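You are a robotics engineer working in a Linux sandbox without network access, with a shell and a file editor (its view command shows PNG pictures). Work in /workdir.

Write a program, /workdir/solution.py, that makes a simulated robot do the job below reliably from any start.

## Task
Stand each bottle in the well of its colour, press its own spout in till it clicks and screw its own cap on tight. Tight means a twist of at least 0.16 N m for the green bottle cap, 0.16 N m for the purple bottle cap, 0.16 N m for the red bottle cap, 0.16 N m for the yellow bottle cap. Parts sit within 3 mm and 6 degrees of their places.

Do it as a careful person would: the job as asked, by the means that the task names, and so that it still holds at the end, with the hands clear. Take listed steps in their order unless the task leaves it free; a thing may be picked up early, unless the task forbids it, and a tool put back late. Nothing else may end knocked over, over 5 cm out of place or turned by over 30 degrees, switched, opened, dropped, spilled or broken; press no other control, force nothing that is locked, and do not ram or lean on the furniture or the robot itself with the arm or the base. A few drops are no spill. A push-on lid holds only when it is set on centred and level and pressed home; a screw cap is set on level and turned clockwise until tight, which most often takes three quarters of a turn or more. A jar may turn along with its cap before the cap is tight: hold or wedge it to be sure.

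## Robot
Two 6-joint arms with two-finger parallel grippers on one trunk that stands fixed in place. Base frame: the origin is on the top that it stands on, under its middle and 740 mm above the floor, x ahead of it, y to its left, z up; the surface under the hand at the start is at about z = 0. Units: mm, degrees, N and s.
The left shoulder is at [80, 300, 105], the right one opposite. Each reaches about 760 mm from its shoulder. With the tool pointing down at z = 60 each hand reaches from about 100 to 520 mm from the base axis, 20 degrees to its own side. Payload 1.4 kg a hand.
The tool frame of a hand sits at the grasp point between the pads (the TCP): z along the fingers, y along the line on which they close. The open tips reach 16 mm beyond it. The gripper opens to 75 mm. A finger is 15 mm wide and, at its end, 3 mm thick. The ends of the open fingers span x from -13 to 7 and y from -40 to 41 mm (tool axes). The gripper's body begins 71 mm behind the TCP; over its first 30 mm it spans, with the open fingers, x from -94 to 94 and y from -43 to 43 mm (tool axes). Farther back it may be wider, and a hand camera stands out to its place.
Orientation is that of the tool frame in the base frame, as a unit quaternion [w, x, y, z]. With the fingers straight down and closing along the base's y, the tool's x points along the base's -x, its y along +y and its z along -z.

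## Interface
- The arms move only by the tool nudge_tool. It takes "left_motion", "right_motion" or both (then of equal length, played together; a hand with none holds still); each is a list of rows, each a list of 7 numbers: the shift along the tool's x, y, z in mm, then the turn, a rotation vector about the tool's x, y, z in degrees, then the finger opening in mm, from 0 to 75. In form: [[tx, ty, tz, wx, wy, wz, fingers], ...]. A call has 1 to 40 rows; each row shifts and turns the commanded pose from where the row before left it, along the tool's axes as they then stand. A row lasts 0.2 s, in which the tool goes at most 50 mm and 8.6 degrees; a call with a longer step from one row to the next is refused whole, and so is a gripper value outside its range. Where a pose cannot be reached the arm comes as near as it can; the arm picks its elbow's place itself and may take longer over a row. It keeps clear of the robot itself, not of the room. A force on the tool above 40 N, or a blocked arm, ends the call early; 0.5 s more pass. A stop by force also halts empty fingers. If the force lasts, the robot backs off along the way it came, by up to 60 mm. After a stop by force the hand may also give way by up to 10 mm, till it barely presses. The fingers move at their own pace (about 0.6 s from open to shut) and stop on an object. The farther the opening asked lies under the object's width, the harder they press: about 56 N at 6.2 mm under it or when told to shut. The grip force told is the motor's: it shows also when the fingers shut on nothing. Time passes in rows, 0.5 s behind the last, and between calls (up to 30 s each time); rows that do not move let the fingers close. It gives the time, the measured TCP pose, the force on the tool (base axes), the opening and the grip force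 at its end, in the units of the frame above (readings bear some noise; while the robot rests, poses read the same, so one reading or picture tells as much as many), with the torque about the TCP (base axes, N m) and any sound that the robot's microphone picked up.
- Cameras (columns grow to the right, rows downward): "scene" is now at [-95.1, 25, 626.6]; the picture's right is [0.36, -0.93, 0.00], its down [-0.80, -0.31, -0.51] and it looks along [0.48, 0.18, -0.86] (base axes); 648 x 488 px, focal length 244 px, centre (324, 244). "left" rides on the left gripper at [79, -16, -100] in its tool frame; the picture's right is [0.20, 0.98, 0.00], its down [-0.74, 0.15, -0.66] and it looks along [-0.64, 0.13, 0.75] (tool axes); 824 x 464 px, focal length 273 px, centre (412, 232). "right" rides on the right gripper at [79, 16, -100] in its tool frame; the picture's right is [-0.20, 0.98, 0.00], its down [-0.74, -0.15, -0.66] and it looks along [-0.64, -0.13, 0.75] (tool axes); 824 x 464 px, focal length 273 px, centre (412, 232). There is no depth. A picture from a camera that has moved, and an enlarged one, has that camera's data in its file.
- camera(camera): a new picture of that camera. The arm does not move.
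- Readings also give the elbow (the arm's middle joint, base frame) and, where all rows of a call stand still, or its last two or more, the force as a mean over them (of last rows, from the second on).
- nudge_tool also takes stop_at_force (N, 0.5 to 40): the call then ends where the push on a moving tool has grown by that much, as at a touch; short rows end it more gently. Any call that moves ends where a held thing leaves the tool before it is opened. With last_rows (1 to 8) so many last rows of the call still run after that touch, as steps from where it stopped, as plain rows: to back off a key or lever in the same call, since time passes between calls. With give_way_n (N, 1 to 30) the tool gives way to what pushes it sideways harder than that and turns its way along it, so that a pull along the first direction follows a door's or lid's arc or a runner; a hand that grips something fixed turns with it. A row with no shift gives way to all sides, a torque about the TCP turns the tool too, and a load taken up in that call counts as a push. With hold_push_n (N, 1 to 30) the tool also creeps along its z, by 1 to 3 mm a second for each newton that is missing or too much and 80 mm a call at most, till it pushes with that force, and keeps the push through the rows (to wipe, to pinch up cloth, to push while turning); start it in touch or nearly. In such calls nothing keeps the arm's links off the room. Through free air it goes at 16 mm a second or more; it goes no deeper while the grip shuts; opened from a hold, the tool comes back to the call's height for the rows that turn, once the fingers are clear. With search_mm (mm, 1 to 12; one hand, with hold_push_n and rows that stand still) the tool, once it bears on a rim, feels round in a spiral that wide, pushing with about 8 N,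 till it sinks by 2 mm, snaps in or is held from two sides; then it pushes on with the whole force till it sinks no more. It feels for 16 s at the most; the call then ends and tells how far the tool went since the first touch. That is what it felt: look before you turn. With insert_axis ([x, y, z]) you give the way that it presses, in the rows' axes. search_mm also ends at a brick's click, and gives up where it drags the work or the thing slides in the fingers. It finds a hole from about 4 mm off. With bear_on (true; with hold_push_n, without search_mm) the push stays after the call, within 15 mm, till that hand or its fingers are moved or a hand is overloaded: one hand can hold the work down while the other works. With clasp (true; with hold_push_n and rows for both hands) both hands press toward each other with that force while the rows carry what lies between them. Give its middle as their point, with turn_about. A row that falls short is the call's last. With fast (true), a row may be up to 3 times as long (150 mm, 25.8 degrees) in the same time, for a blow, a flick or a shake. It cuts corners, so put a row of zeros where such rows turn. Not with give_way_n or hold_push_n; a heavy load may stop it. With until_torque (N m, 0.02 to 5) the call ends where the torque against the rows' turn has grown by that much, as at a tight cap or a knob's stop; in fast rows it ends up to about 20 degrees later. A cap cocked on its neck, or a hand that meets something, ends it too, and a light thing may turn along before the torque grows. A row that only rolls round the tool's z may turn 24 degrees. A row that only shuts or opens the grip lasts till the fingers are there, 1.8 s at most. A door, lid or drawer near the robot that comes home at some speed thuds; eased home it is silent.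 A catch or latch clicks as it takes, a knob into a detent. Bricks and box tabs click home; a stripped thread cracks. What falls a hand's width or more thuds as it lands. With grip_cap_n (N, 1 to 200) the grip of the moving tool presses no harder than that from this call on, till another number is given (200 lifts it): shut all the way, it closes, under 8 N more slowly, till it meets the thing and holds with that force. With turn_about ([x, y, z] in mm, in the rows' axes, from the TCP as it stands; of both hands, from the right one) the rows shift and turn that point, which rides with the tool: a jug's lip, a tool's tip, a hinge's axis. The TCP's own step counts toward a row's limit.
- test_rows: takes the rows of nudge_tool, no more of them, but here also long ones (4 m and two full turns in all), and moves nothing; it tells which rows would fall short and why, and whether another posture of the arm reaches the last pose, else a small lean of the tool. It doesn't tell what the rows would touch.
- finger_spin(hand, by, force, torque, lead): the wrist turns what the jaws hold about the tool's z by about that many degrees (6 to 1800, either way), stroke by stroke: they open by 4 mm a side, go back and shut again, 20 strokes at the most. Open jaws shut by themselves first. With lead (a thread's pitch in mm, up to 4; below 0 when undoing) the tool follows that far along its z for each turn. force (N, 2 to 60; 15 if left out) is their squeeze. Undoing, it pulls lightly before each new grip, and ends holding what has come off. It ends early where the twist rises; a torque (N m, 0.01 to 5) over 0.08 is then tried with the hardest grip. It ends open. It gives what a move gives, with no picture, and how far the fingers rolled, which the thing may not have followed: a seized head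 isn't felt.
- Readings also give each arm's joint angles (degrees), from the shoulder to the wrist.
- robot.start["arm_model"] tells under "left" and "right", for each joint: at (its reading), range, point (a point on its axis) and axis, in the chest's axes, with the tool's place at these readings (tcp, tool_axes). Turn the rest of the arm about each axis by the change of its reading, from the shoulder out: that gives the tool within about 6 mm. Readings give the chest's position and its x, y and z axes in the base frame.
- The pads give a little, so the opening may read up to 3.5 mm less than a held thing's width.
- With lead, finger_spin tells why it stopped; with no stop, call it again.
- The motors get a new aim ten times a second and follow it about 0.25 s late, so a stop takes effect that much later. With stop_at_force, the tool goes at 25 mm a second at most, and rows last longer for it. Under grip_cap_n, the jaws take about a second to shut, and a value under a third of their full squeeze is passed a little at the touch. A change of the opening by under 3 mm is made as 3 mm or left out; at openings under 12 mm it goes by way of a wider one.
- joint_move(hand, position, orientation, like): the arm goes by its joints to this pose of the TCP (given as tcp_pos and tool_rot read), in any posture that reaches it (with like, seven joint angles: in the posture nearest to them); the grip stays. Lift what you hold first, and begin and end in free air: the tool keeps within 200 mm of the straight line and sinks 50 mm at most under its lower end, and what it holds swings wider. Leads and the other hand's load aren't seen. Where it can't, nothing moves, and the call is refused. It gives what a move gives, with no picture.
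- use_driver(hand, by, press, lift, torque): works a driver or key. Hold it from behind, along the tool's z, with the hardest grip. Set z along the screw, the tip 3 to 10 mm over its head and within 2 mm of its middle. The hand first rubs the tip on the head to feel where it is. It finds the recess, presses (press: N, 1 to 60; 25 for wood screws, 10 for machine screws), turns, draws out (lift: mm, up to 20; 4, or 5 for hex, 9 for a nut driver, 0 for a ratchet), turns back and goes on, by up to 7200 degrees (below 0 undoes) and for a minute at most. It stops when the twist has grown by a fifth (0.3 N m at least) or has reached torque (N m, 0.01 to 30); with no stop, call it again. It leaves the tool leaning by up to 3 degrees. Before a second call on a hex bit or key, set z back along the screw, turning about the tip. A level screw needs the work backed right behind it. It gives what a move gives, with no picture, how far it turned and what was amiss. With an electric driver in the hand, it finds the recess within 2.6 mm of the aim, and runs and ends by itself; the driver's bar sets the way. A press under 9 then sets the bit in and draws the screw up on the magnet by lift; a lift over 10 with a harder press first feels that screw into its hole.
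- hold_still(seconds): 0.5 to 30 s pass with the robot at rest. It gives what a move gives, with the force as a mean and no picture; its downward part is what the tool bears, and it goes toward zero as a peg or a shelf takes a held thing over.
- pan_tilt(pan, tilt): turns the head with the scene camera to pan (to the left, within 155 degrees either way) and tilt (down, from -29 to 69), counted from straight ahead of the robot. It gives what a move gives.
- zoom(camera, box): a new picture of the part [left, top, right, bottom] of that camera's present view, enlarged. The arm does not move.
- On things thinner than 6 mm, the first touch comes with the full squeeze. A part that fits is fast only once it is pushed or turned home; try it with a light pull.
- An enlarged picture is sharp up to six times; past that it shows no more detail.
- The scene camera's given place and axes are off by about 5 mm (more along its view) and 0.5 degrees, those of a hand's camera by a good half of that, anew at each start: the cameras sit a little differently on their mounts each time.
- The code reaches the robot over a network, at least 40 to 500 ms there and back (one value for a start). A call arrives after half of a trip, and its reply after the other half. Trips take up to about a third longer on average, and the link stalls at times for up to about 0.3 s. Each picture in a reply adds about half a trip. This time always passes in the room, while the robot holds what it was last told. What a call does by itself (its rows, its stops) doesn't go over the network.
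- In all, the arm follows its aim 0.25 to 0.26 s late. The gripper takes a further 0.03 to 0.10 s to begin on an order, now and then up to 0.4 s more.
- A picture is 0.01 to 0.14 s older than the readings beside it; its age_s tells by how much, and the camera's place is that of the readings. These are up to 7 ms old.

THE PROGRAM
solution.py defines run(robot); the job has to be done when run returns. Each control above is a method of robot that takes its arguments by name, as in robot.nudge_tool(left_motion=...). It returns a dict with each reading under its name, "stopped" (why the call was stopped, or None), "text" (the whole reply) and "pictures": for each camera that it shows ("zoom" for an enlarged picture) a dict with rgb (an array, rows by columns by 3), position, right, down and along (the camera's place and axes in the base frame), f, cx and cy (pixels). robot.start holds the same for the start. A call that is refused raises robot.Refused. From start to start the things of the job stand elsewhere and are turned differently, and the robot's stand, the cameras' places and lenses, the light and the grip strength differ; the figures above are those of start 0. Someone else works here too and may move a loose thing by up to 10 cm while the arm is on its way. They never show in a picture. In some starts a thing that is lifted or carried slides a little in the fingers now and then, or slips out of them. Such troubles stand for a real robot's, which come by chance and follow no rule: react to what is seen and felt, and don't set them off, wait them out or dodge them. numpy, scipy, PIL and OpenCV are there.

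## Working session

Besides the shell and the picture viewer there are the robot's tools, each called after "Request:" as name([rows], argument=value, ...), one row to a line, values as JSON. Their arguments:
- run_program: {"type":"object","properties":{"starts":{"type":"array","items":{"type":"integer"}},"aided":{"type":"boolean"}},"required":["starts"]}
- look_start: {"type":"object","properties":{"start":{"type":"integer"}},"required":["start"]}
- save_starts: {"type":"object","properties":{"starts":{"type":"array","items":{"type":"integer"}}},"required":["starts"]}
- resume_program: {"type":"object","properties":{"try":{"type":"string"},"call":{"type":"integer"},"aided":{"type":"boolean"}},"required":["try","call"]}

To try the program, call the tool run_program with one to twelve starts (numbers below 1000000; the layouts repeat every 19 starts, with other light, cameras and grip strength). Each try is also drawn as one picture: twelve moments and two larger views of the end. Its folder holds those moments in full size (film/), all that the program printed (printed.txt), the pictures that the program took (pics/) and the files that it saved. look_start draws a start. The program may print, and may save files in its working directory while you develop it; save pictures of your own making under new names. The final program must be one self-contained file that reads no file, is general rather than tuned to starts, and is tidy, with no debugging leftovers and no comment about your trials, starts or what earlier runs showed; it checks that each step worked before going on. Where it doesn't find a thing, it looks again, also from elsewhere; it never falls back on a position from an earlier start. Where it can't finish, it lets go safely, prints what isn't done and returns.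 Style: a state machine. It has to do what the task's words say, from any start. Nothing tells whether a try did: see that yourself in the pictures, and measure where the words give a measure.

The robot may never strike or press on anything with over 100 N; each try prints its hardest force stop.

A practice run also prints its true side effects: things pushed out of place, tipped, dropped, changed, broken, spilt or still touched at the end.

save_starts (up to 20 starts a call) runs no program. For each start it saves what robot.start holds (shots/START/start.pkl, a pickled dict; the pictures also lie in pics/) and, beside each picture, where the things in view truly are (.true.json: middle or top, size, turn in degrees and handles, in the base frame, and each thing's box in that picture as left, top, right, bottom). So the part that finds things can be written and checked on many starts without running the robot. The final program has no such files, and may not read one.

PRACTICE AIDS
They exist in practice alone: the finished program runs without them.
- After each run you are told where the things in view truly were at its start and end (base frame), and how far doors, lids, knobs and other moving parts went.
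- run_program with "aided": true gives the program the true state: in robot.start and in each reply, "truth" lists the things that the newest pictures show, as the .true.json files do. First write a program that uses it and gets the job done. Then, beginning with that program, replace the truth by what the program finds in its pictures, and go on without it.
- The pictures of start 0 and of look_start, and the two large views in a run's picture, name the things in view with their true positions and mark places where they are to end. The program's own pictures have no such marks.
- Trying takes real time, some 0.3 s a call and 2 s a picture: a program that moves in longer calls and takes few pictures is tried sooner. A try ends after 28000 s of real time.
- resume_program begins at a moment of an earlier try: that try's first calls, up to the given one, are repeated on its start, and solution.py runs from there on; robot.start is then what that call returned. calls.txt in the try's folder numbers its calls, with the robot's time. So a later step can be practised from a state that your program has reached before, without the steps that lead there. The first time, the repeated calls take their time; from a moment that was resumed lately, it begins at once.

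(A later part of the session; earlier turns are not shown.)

View /workdir/v/ends082.png

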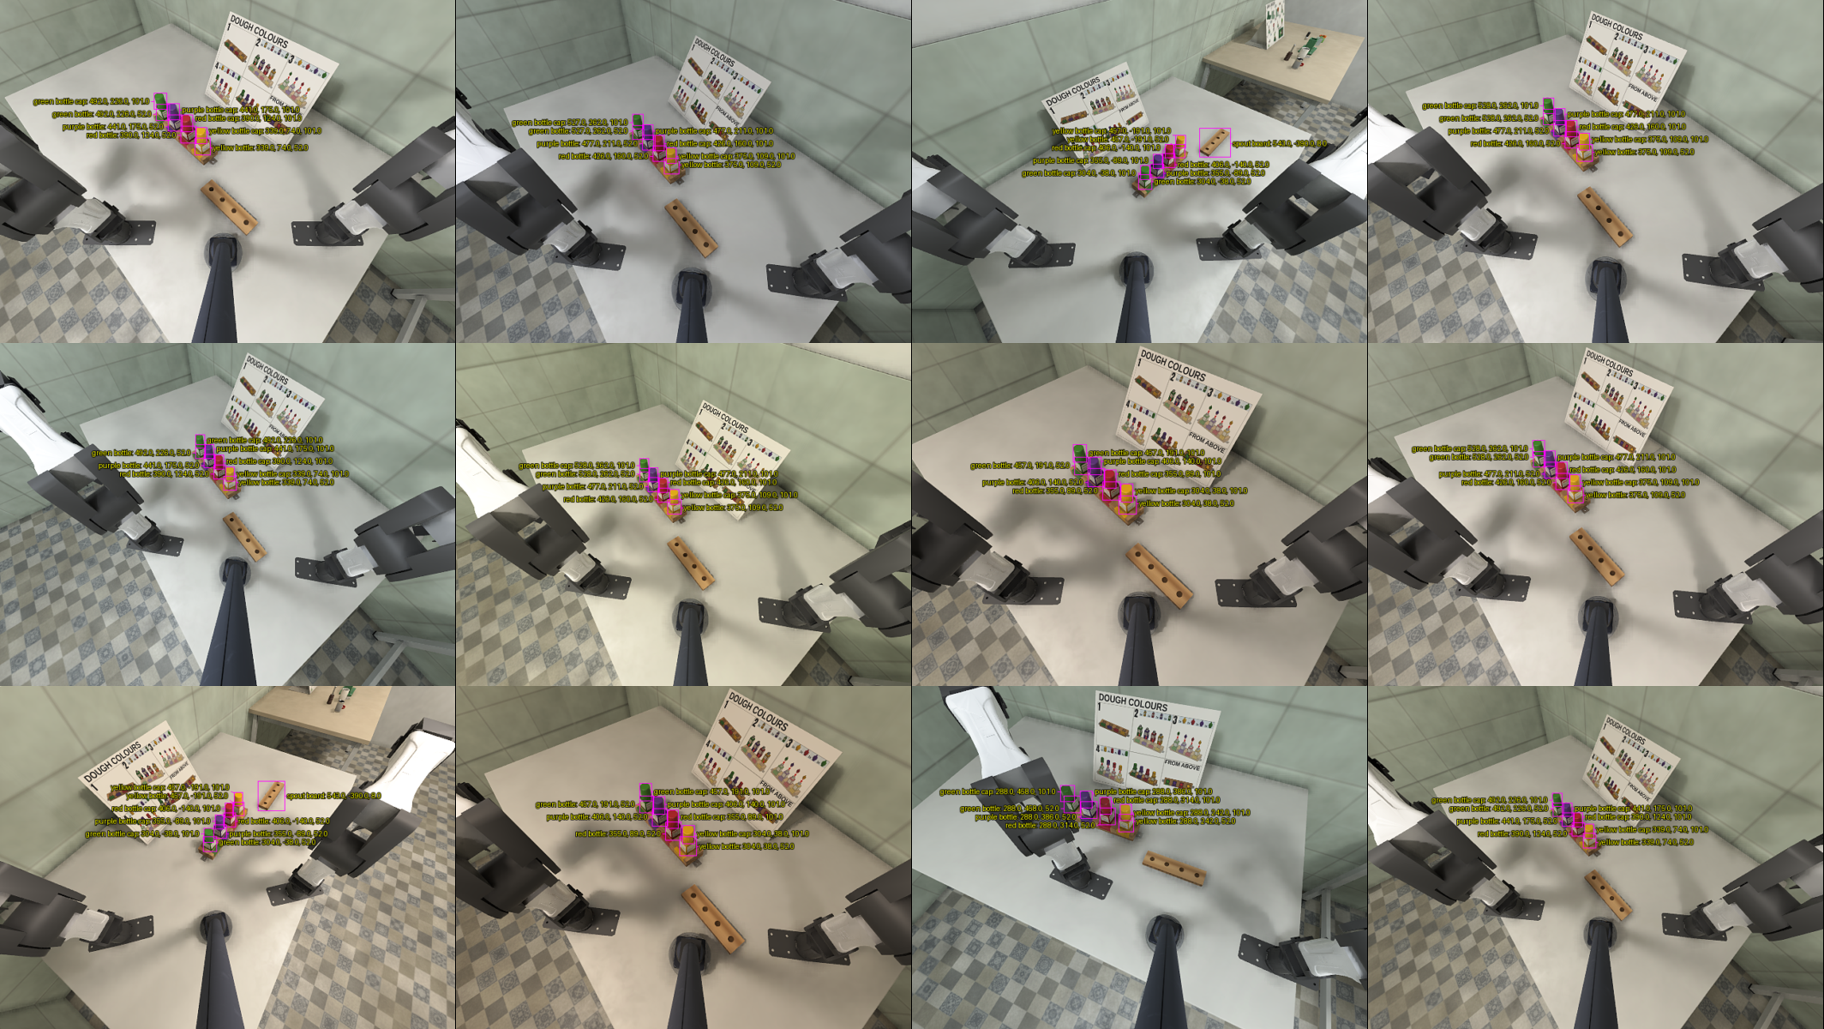

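Request:
run_program(starts=[512,513,514,515,516,517,518,519,520,521,522,524])

```text
start 512: the program ran to its end; ended at 2022 s after 971 calls; force stops 0; side effects: none; picture: runs/083_start512/film.png
truly, at the start (base frame, mm): green bottle middle [521.0, 347.0, 44.0], turned -99.0 degrees; purple bottle middle [678.0, 196.0, 44.0], turned -168.0 degrees; red bottle middle [445.0, 267.0, 44.0], turned -168.0 degrees; yellow bottle middle [349.0, 330.0, 44.0], turned 122.0 degrees; green spout middle [273.0, 295.0, 11.0], turned -175.0 degrees; green bottle cap middle [138.0, -121.0, 16.0], turned -83.0 degrees; purple spout middle [285.0, -3.0, 11.0], turned -38.0 degrees; purple bottle cap middle [346.0, -74.0, 16.0], turned -67.0 degrees; red spout middle [252.0, 181.0, 11.0], turned -13.0 degrees; red bottle cap middle [488.0, 102.0, 16.0], turned 161.0 degrees; yellow spout middle [170.0, 143.0, 11.0], turned -1.0 degrees; yellow bottle cap middle [471.0, 19.0, 16.0], turned 95.0 degrees; spout board middle [175.0, 23.0, 8.0], turned -135.0 degrees; bottle leaflet middle [703.0, -14.0, 133.0], turned -127.0 degrees
truly, at the end (base frame, mm): green bottle middle [527.0, 262.0, 52.0], turned -138.0 degrees; purple bottle middle [477.0, 211.0, 52.0], turned 132.0 degrees; red bottle middle [426.0, 160.0, 52.0], turned 132.0 degrees; yellow bottle middle [375.0, 109.0, 52.0], turned 42.0 degrees; green bottle cap middle [527.0, 262.0, 101.0], turned 102.0 degrees; purple bottle cap middle [477.0, 211.0, 101.0], turned -154.0 degrees; red bottle cap middle [426.0, 160.0, 101.0], turned 114.0 degrees; yellow bottle cap middle [375.0, 109.0, 101.0], turned 165.0 degrees
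All bottles are in their wells, spouts in and caps tight.

start 513: the program ran to its end; ended at 2088 s after 1004 calls; force stops 0; side effects: none; picture: runs/083_start513/film.png
truly, at the start (base frame, mm): green bottle middle [603.0, 465.0, 44.0], turned 75.0 degrees; purple bottle middle [599.0, 290.0, 44.0], turned -133.0 degrees; red bottle middle [306.0, 174.0, 44.0], turned 180.0 degrees; yellow bottle middle [714.0, 129.0, 44.0], turned -63.0 degrees; green spout middle [423.0, 56.0, 11.0], turned -80.0 degrees; green bottle cap middle [482.0, 36.0, 16.0], turned 28.0 degrees; purple spout middle [455.0, 103.0, 11.0], turned 150.0 degrees; purple bottle cap middle [585.0, 119.0, 16.0], turned -50.0 degrees; red spout middle [364.0, 3.0, 11.0], turned -162.0 degrees; red bottle cap middle [239.0, 224.0, 16.0], turned 122.0 degrees; yellow spout middle [262.0, -6.0, 11.0], turned 135.0 degrees; yellow bottle cap middle [204.0, -147.0, 16.0], turned -46.0 degrees; bottle leaflet middle [557.0, -139.0, 133.0], turned -129.0 degrees; spout board middle [140.0, -13.0, 8.0], turned -135.0 degrees
truly, at the end (base frame, mm): green bottle middle [492.0, 226.0, 52.0], turned 42.0 degrees; purple bottle middle [441.0, 175.0, 52.0], turned -138.0 degrees; red bottle middle [390.0, 124.0, 52.0], turned 132.0 degrees; yellow bottle middle [339.0, 74.0, 52.0], turned -137.0 degrees; green bottle cap middle [492.0, 226.0, 101.0], turned 148.0 degrees; purple bottle cap middle [441.0, 175.0, 101.0], turned -143.0 degrees; red bottle cap middle [390.0, 124.0, 101.0], turned 118.0 degrees; yellow bottle cap middle [339.0, 74.0, 101.0], turned -136.0 degrees
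lay_down: the left hand is not where it should be
All bottles are in their wells, spouts in and caps tight.

start 514: the program ran to its end; ended at 2167 s after 1023 calls; force stops 0; side effects: none; picture: runs/083_start514/film.png
truly, at the start (base frame, mm): green bottle middle [642.0, 331.0, 44.0], turned -105.0 degrees; purple bottle middle [497.0, 57.0, 44.0], turned 44.0 degrees; red bottle middle [495.0, 347.0, 44.0], turned 28.0 degrees; yellow bottle middle [366.0, 192.0, 44.0], turned 108.0 degrees; green spout middle [280.0, 144.0, 11.0], turned -3.0 degrees; green bottle cap middle [250.0, 200.0, 16.0], turned -116.0 degrees; purple spout middle [258.0, -192.0, 11.0], turned -5.0 degrees; purple bottle cap middle [371.0, 23.0, 16.0], turned -153.0 degrees; red spout middle [436.0, 7.0, 11.0], turned -89.0 degrees; red bottle cap middle [359.0, -212.0, 16.0], turned -107.0 degrees; yellow spout middle [335.0, 66.0, 24.0], turned 168.0 degrees; yellow bottle cap middle [410.0, -74.0, 16.0], turned -106.0 degrees; bottle leaflet middle [670.0, -80.0, 133.0], turned -136.0 degrees; spout board middle [140.0, -13.0, 8.0], turned -135.0 degrees
truly, at the end (base frame, mm): green bottle middle [492.0, 226.0, 52.0], turned -138.0 degrees; purple bottle middle [441.0, 175.0, 52.0], turned 42.0 degrees; red bottle middle [390.0, 124.0, 52.0], turned -48.0 degrees; yellow bottle middle [339.0, 74.0, 52.0], turned 132.0 degrees; green bottle cap middle [492.0, 226.0, 101.0], turned 164.0 degrees; purple bottle cap middle [441.0, 175.0, 101.0], turned -166.0 degrees; red bottle cap middle [390.0, 124.0, 101.0], turned -137.0 degrees; yellow bottle cap middle [339.0, 74.0, 101.0], turned -123.0 degrees
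All bottles are in their wells, spouts in and caps tight.

start 515: the program ran to its end; ended at 2383 s after 1331 calls; force stops 0; side effects: none; picture: runs/083_start515/film.png
truly, at the start (base frame, mm): green bottle middle [202.0, -108.0, 44.0], turned 128.0 degrees; purple bottle middle [169.0, 34.0, 44.0], turned -168.0 degrees; red bottle middle [410.0, -373.0, 44.0], turned -10.0 degrees; yellow bottle middle [241.0, -323.0, 44.0], turned 63.0 degrees; green spout middle [552.0, -340.0, 11.0], turned 57.0 degrees; green bottle cap middle [397.0, -148.0, 16.0], turned 56.0 degrees; purple spout middle [687.0, -335.0, 11.0], turned 21.0 degrees; purple bottle cap middle [472.0, -174.0, 16.0], turned 59.0 degrees; red spout middle [736.0, -425.0, 11.0], turned 11.0 degrees; red bottle cap middle [679.0, -492.0, 16.0], turned -88.0 degrees; yellow spout middle [465.0, -589.0, 11.0], turned -44.0 degrees; yellow bottle cap middle [734.0, -569.0, 16.0], turned 146.0 degrees; spout board middle [543.0, -532.0, 8.0], turned -45.0 degrees; bottle leaflet middle [584.0, -19.0, 133.0], turned -39.0 degrees
truly, at the end (base frame, mm): green bottle middle [304.0, -180.0, 52.0], turned 132.0 degrees; purple bottle middle [355.0, -231.0, 52.0], turned 133.0 degrees; red bottle middle [406.0, -281.0, 52.0], turned -48.0 degrees; yellow bottle middle [457.0, -332.0, 52.0], turned 43.0 degrees; green bottle cap middle [304.0, -180.0, 101.0], turned 105.0 degrees; purple spout middle [355.0, -231.0, 102.0], turned -102.0 degrees; purple bottle cap middle [355.0, -231.0, 101.0], turned 159.0 degrees; red spout middle [406.0, -281.0, 102.0], turned 75.0 degrees; red bottle cap middle [406.0, -281.0, 101.0], turned -111.0 degrees; yellow spout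 middle [457.0, -332.0, 102.0], turned -122.0 degrees; yellow bottle cap middle [457.0, -332.0, 101.0], turned -154.0 degrees; spout board middle [543.0, -532.0, 8.0], turned -45.0 degrees
carry: the right arm was stopped: stopped in row 7 (right hand): the held thing left the tool; the commanded pose is now the measured one
carry: the right arm was stopped: stopped in row 9 (right hand): the held thing left the tool; the commanded pose is now the measured one
grasp: the fingers closed to 7.9 mm on the red spout
fit: the green cap does not go in
All bottles are in their wells, spouts in and caps tight.

start 516: the program ran to its end; ended at 1862 s after 970 calls; force stops 0; side effects: none; picture: runs/083_start516/film.png
truly, at the start (base frame, mm): green bottle middle [310.0, 334.0, 44.0], turned -74.0 degrees; purple bottle middle [559.0, 164.0, 44.0], turned -25.0 degrees; red bottle middle [534.0, 397.0, 44.0], turned -136.0 degrees; yellow bottle middle [696.0, 376.0, 44.0], turned -126.0 degrees; green spout middle [349.0, 149.0, 11.0], turned -124.0 degrees; green bottle cap middle [197.0, -58.0, 16.0], turned -105.0 degrees; purple spout middle [97.0, -103.0, 11.0], turned 61.0 degrees; purple bottle cap middle [357.0, -13.0, 16.0], turned 112.0 degrees; red spout middle [201.0, -191.0, 11.0], turned -63.0 degrees; red bottle cap middle [256.0, 213.0, 16.0], turned 16.0 degrees; yellow spout middle [246.0, -106.0, 11.0], turned 147.0 degrees; yellow bottle cap middle [277.0, -2.0, 16.0], turned 59.0 degrees; spout board middle [175.0, 23.0, 8.0], turned -135.0 degrees; bottle leaflet middle [736.0, 10.0, 133.0], turned -131.0 degrees
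truly, at the end (base frame, mm): green bottle middle [528.0, 262.0, 52.0], turned -138.0 degrees; purple bottle middle [477.0, 211.0, 52.0], turned -48.0 degrees; red bottle middle [426.0, 160.0, 52.0], turned 132.0 degrees; yellow bottle middle [375.0, 109.0, 52.0], turned -138.0 degrees; green bottle cap middle [528.0, 262.0, 101.0], turned 97.0 degrees; purple bottle cap middle [477.0, 211.0, 101.0], turned -150.0 degrees; red bottle cap middle [426.0, 160.0, 101.0], turned 132.0 degrees; yellow bottle cap middle [375.0, 109.0, 101.0], turned 101.0 degrees
All bottles are in their wells, spouts in and caps tight.

start 517: the program ran to its end; ended at 1944 s after 1000 calls; force stops 0; side effects: none; picture: runs/083_start517/film.png
truly, at the start (base frame, mm): green bottle middle [294.0, 461.0, 44.0], turned 31.0 degrees; purple bottle middle [659.0, 442.0, 44.0], turned -116.0 degrees; red bottle middle [363.0, 351.0, 44.0], turned 180.0 degrees; green spout middle [297.0, 141.0, 11.0], turned -116.0 degrees; green bottle cap middle [560.0, 96.0, 16.0], turned 51.0 degrees; purple spout middle [324.0, -50.0, 11.0], turned -56.0 degrees; purple bottle cap middle [264.0, 241.0, 16.0], turned 139.0 degrees; red spout middle [492.0, 9.0, 11.0], turned -106.0 degrees; red bottle cap middle [359.0, 249.0, 16.0], turned 14.0 degrees; yellow spout middle [509.0, 365.0, 11.0], turned -144.0 degrees; yellow bottle cap middle [237.0, -170.0, 16.0], turned -142.0 degrees; spout board middle [175.0, 23.0, 8.0], turned -135.0 degrees; bottle leaflet middle [675.0, -52.0, 133.0], turned -141.0 degrees
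truly, at the end (base frame, mm): green bottle middle [528.0, 262.0, 52.0], turned -48.0 degrees; purple bottle middle [477.0, 211.0, 52.0], turned -138.0 degrees; red bottle middle [426.0, 160.0, 52.0], turned 133.0 degrees; yellow bottle middle [375.0, 109.0, 52.0], turned 42.0 degrees; green bottle cap middle [528.0, 262.0, 101.0], turned 155.0 degrees; purple bottle cap middle [477.0, 211.0, 101.0], turned 134.0 degrees; red bottle cap middle [426.0, 160.0, 101.0], turned 106.0 degrees; yellow bottle cap middle [375.0, 109.0, 101.0], turned -139.0 degrees
All bottles are in their wells, spouts in and caps tight.

start 518: the program ran to its end; ended at 1808 s after 941 calls; force stops 0; side effects: none; picture: runs/083_start518/film.png
truly, at the start (base frame, mm): green bottle middle [452.0, 63.0, 44.0], turned -134.0 degrees; purple bottle middle [286.0, 209.0, 44.0], turned -109.0 degrees; red bottle middle [496.0, 171.0, 44.0], turned 20.0 degrees; yellow bottle middle [423.0, 273.0, 44.0], turned 84.0 degrees; green spout middle [10.0, 89.0, 11.0], turned -82.0 degrees; green bottle cap middle [223.0, 138.0, 16.0], turned -180.0 degrees; purple spout middle [284.0, -332.0, 11.0], turned 55.0 degrees; purple bottle cap middle [473.0, -40.0, 16.0], turned 62.0 degrees; red spout middle [186.0, 84.0, 11.0], turned 60.0 degrees; red bottle cap middle [346.0, -65.0, 16.0], turned 161.0 degrees; yellow spout middle [432.0, -114.0, 11.0], turned -156.0 degrees; yellow bottle cap middle [280.0, -205.0, 16.0], turned -52.0 degrees; bottle leaflet middle [541.0, -208.0, 133.0], turned -138.0 degrees; spout board middle [34.0, -119.0, 8.0], turned -135.0 degrees
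truly, at the end (base frame, mm): green bottle middle [386.0, 120.0, 52.0], turned -138.0 degrees; purple bottle middle [335.0, 69.0, 52.0], turned -138.0 degrees; red bottle middle [284.0, 18.0, 52.0], turned 42.0 degrees; yellow bottle middle [233.0, -33.0, 52.0], turned 42.0 degrees; green bottle cap middle [386.0, 120.0, 101.0], turned 134.0 degrees; purple spout middle [335.0, 69.0, 102.0], turned -101.0 degrees; purple bottle cap middle [335.0, 69.0, 101.0], turned -62.0 degrees; red bottle cap middle [284.0, 18.0, 101.0], turned -153.0 degrees; yellow bottle cap middle [233.0, -33.0, 101.0], turned -168.0 degrees; spout board middle [34.0, -119.0, 8.0], turned -135.0 degrees
All bottles are in their wells, spouts in and caps tight.

start 519: the program ran to its end; ended at 1926 s after 868 calls; force stops 0; side effects: none; picture: runs/083_start519/film.png
truly, at the start (base frame, mm): green bottle middle [322.0, 231.0, 44.0], turned 0.0 degrees; purple bottle middle [478.0, 83.0, 44.0], turned -38.0 degrees; red bottle middle [545.0, 312.0, 44.0], turned 97.0 degrees; yellow bottle middle [409.0, 260.0, 44.0], turned 141.0 degrees; green spout middle [300.0, -222.0, 11.0], turned 7.0 degrees; green bottle cap middle [389.0, 27.0, 16.0], turned -162.0 degrees; purple spout middle [219.0, -102.0, 11.0], turned 131.0 degrees; purple bottle cap middle [429.0, -47.0, 16.0], turned -40.0 degrees; red spout middle [292.0, 182.0, 11.0], turned -36.0 degrees; red bottle cap middle [363.0, -82.0, 16.0], turned 87.0 degrees; yellow spout middle [52.0, 86.0, 11.0], turned -175.0 degrees; yellow bottle cap middle [232.0, -184.0, 16.0], turned 7.0 degrees; bottle leaflet middle [567.0, -130.0, 133.0], turned -134.0 degrees; spout board middle [140.0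, -13.0, 8.0], turned -135.0 degrees
truly, at the end (base frame, mm): green bottle middle [492.0, 226.0, 52.0], turned -48.0 degrees; purple bottle middle [441.0, 175.0, 52.0], turned -47.0 degrees; red bottle middle [390.0, 124.0, 52.0], turned 42.0 degrees; yellow bottle middle [339.0, 74.0, 52.0], turned 132.0 degrees; green bottle cap middle [492.0, 226.0, 101.0], turned 174.0 degrees; purple bottle cap middle [441.0, 175.0, 101.0], turned -133.0 degrees; red bottle cap middle [390.0, 124.0, 101.0], turned -59.0 degrees; yellow bottle cap middle [339.0, 74.0, 101.0], turned 163.0 degrees
All bottles are in their wells, spouts in and caps tight.

start 520: the program ran to its end; ended at 1949 s after 959 calls; force stops 0; side effects: none; picture: runs/083_start520/film.png
truly, at the start (base frame, mm): green bottle middle [587.0, 325.0, 44.0], turned 69.0 degrees; purple bottle middle [360.0, 241.0, 44.0], turned -123.0 degrees; red bottle middle [641.0, 183.0, 44.0], turned 118.0 degrees; yellow bottle middle [777.0, 362.0, 44.0], turned 159.0 degrees; green spout middle [286.0, 146.0, 11.0], turned 137.0 degrees; green bottle cap middle [337.0, -7.0, 16.0], turned -116.0 degrees; purple spout middle [268.0, 16.0, 11.0], turned -76.0 degrees; purple bottle cap middle [412.0, 32.0, 16.0], turned 137.0 degrees; red spout middle [318.0, -97.0, 11.0], turned 178.0 degrees; red bottle cap middle [296.0, 315.0, 16.0], turned -169.0 degrees; yellow spout middle [446.0, 348.0, 11.0], turned -18.0 degrees; yellow bottle cap middle [138.0, 108.0, 16.0], turned -62.0 degrees; spout board middle [175.0, 23.0, 8.0], turned -135.0 degrees; bottle leaflet middle [702.0, -13.0, 133.0], turned -140.0 degrees
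truly, at the end (base frame, mm): green bottle middle [528.0, 262.0, 52.0], turned 42.0 degrees; purple bottle middle [477.0, 211.0, 52.0], turned -137.0 degrees; red bottle middle [426.0, 160.0, 52.0], turned 43.0 degrees; yellow bottle middle [375.0, 109.0, 52.0], turned 132.0 degrees; green bottle cap middle [528.0, 262.0, 101.0], turned 161.0 degrees; purple bottle cap middle [477.0, 211.0, 101.0], turned -155.0 degrees; red bottle cap middle [426.0, 160.0, 101.0], turned 165.0 degrees; yellow bottle cap middle [375.0, 109.0, 101.0], turned -123.0 degrees
All bottles are in their wells, spouts in and caps tight.

start 521: the program ran to its end; ended at 2009 s after 1090 calls; force stops 0; side effects: none; picture: runs/083_start521/film.png
truly, at the start (base frame, mm): green bottle middle [275.0, 70.0, 44.0], turned 50.0 degrees; purple bottle middle [210.0, -119.0, 44.0], turned 84.0 degrees; red bottle middle [229.0, 35.0, 44.0], turned -50.0 degrees; yellow bottle middle [134.0, 187.0, 44.0], turned 89.0 degrees; green spout middle [569.0, -79.0, 11.0], turned -116.0 degrees; green bottle cap middle [312.0, -345.0, 16.0], turned 36.0 degrees; purple spout middle [597.0, -147.0, 11.0], turned 26.0 degrees; purple bottle cap middle [380.0, -447.0, 16.0], turned 19.0 degrees; red spout middle [656.0, -533.0, 11.0], turned -163.0 degrees; red bottle cap middle [755.0, -323.0, 16.0], turned -155.0 degrees; yellow spout middle [447.0, 26.0, 11.0], turned -84.0 degrees; yellow bottle cap middle [544.0, -283.0, 16.0], turned -18.0 degrees; spout board middle [543.0, -390.0, 8.0], turned -45.0 degrees; bottle leaflet middle [617.0, 132.0, 133.0], turned -45.0 degrees
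truly, at the end (base frame, mm): green bottle middle [304.0, -38.0, 52.0], turned 42.0 degrees; purple bottle middle [355.0, -89.0, 52.0], turned 133.0 degrees; red bottle middle [406.0, -140.0, 52.0], turned -48.0 degrees; yellow bottle middle [457.0, -191.0, 52.0], turned 42.0 degrees; green bottle cap middle [304.0, -38.0, 101.0], turned -151.0 degrees; purple bottle cap middle [355.0, -89.0, 101.0], turned -91.0 degrees; red spout middle [406.0, -140.0, 102.0], turned 134.0 degrees; red bottle cap middle [406.0, -140.0, 101.0], turned -167.0 degrees; yellow bottle cap middle [457.0, -191.0, 101.0], turned -108.0 degrees; spout board middle [543.0, -390.0, 8.0], turned -45.0 degrees
All bottles are in their wells, spouts in and caps tight.

start 522: the program ran to its end; ended at 1875 s after 1023 calls; force stops 0; side effects: none; picture: runs/083_start522/film.png
truly, at the start (base frame, mm): green bottle middle [562.0, 421.0, 44.0], turned 115.0 degrees; purple bottle middle [764.0, 355.0, 44.0], turned -175.0 degrees; red bottle middle [678.0, 427.0, 44.0], turned 42.0 degrees; yellow bottle middle [630.0, 496.0, 44.0], turned 109.0 degrees; green spout middle [436.0, -165.0, 11.0], turned 36.0 degrees; green bottle cap middle [267.0, -57.0, 16.0], turned 112.0 degrees; purple spout middle [146.0, 125.0, 11.0], turned -179.0 degrees; purple bottle cap middle [479.0, 333.0, 16.0], turned -163.0 degrees; red spout middle [329.0, 222.0, 11.0], turned 156.0 degrees; red bottle cap middle [240.0, -112.0, 16.0], turned -44.0 degrees; yellow spout middle [476.0, 117.0, 11.0], turned -32.0 degrees; yellow bottle cap middle [403.0, -25.0, 16.0], turned -63.0 degrees; spout board middle [175.0, 23.0, 8.0], turned -135.0 degrees; bottle leaflet middle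 [725.0, 18.0, 133.0], turned -127.0 degrees
truly, at the end (base frame, mm): green bottle middle [527.0, 262.0, 52.0], turned 43.0 degrees; purple bottle middle [477.0, 211.0, 52.0], turned 133.0 degrees; red bottle middle [426.0, 160.0, 52.0], turned -48.0 degrees; yellow bottle middle [375.0, 109.0, 52.0], turned 42.0 degrees; green bottle cap middle [527.0, 262.0, 101.0], turned 160.0 degrees; purple bottle cap middle [477.0, 211.0, 101.0], turned 147.0 degrees; red bottle cap middle [426.0, 160.0, 101.0], turned -138.0 degrees; yellow bottle cap middle [375.0, 109.0, 101.0], turned -139.0 degrees
All bottles are in their wells, spouts in and caps tight.

start 524: the program ran to its end; ended at 1886 s after 1039 calls; force stops 0; side effects: none; picture: runs/083_start524/film.png
truly, at the start (base frame, mm): green bottle middle [710.0, 383.0, 44.0], turned -13.0 degrees; purple bottle middle [787.0, 237.0, 44.0], turned 112.0 degrees; red bottle middle [439.0, 294.0, 44.0], turned 54.0 degrees; yellow bottle middle [567.0, 173.0, 44.0], turned -116.0 degrees; green spout middle [83.0, -103.0, 11.0], turned 153.0 degrees; green bottle cap middle [344.0, 279.0, 16.0], turned 159.0 degrees; purple spout middle [304.0, -54.0, 11.0], turned 166.0 degrees; purple bottle cap middle [523.0, 117.0, 16.0], turned -137.0 degrees; red spout middle [396.0, 27.0, 11.0], turned 171.0 degrees; red bottle cap middle [201.0, -141.0, 16.0], turned -146.0 degrees; yellow spout middle [300.0, 186.0, 11.0], turned 77.0 degrees; yellow bottle cap middle [429.0, -25.0, 16.0], turned 26.0 degrees; bottle leaflet middle [587.0, -61.0, 133.0], turned -134.0 degrees; spout board middle [175.0, 23.0, 8.0], turned -135.0 degrees
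truly, at the end (base frame, mm): green bottle middle [528.0, 262.0, 52.0], turned -48.0 degrees; purple bottle middle [477.0, 211.0, 52.0], turned 43.0 degrees; red bottle middle [426.0, 160.0, 52.0], turned 42.0 degrees; yellow bottle middle [375.0, 109.0, 52.0], turned -138.0 degrees; green bottle cap middle [528.0, 262.0, 101.0], turned 164.0 degrees; purple bottle cap middle [477.0, 211.0, 101.0], turned -177.0 degrees; red bottle cap middle [426.0, 160.0, 101.0], turned -119.0 degrees; yellow bottle cap middle [375.0, 109.0, 101.0], turned 13.0 degrees
All bottles are in their wells, spouts in and caps tight.
```

```bash
cd /workdir; md5sum solution.py; python - <<'E'
from PIL import Image
import glob
ims=[]
for d in sorted(glob.glob('/workdir/runs/083_*')):
    im=Image.open(d+'/film.png').convert('RGB').crop((54,600,586,1000))
    ims.append(im.resize((456,343)))
m=Image.new('RGB',(456*4,343*3))
for i,im in enumerate(ims): m.paste(im,(456*(i%4),343*(i//4)))
m.save('/workdir/v/ends083.png')
E
cat runs/083_start515/printed.txt; ls runs/083_start515/film; ls runs/083_start515/pics | grep scene | head -5;  ls runs/083_start515/pics | wc -l
```

```text
b35f4adf68cbb5608b5dcdc8fc26bea6  solution.py
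carry: the right arm was stopped: stopped in row 7 (right hand): the held thing left the tool; the commanded pose is now the measured one
carry: the right arm was stopped: stopped in row 9 (right hand): the held thing left the tool; the commanded pose is now the measured one
grasp: the fingers closed to 7.9 mm on the red spout
fit: the green cap does not go in
All bottles are in their wells, spouts in and caps tight.
00_0s.png
01_74s.png
02_156s.png
03_223s.png
04_358s.png
05_552s.png
06_847s.png
07_1114s.png
08_1375s.png
09_1614s.png
10_1988s.png
11_2383s.png
000_scene.json
000_scene.png
448
```

View /workdir/v/ends083.png

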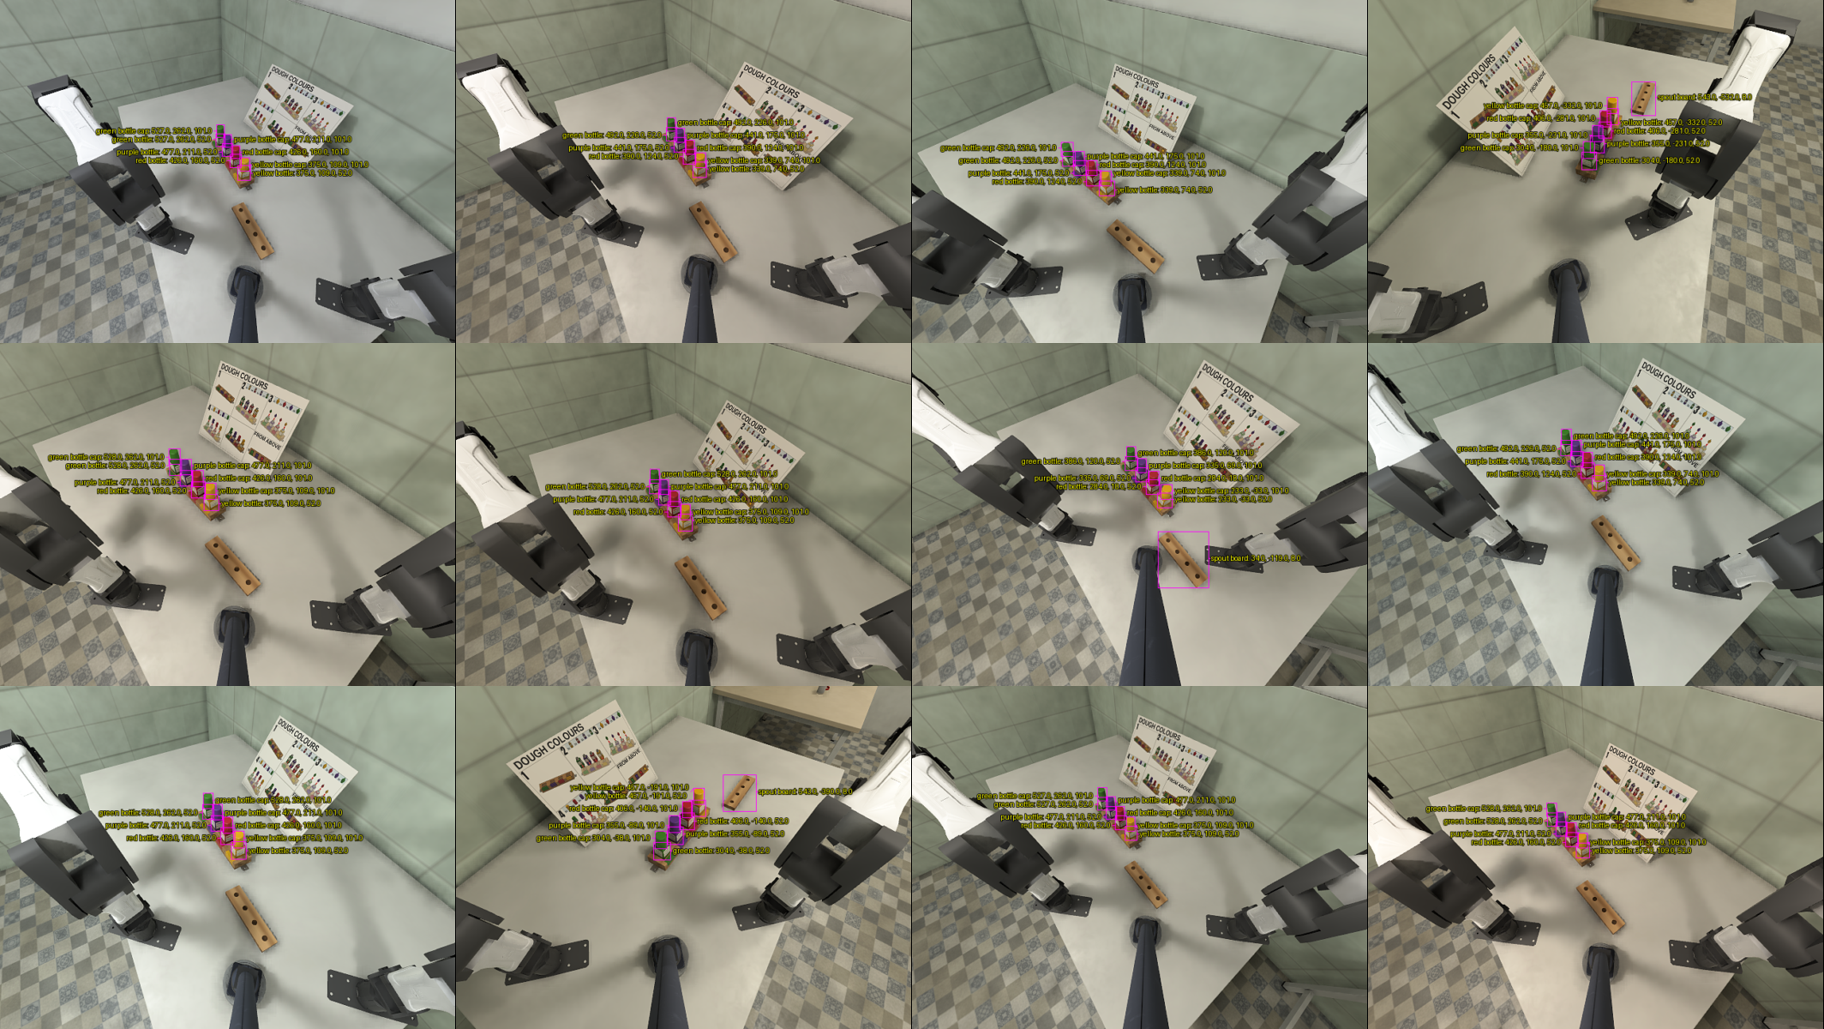

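View /workdir/runs/083_start515/film.png

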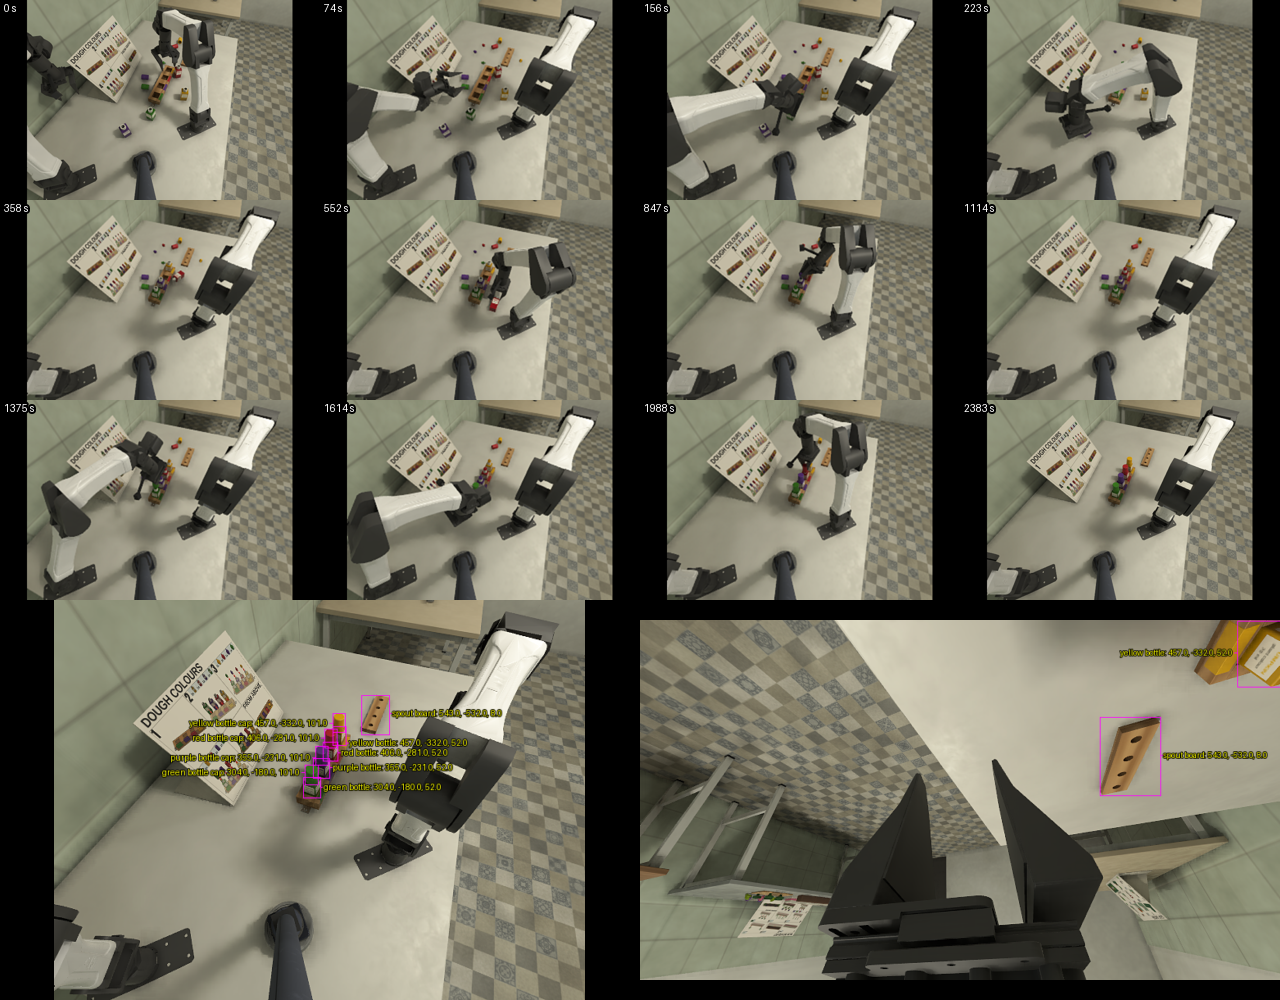

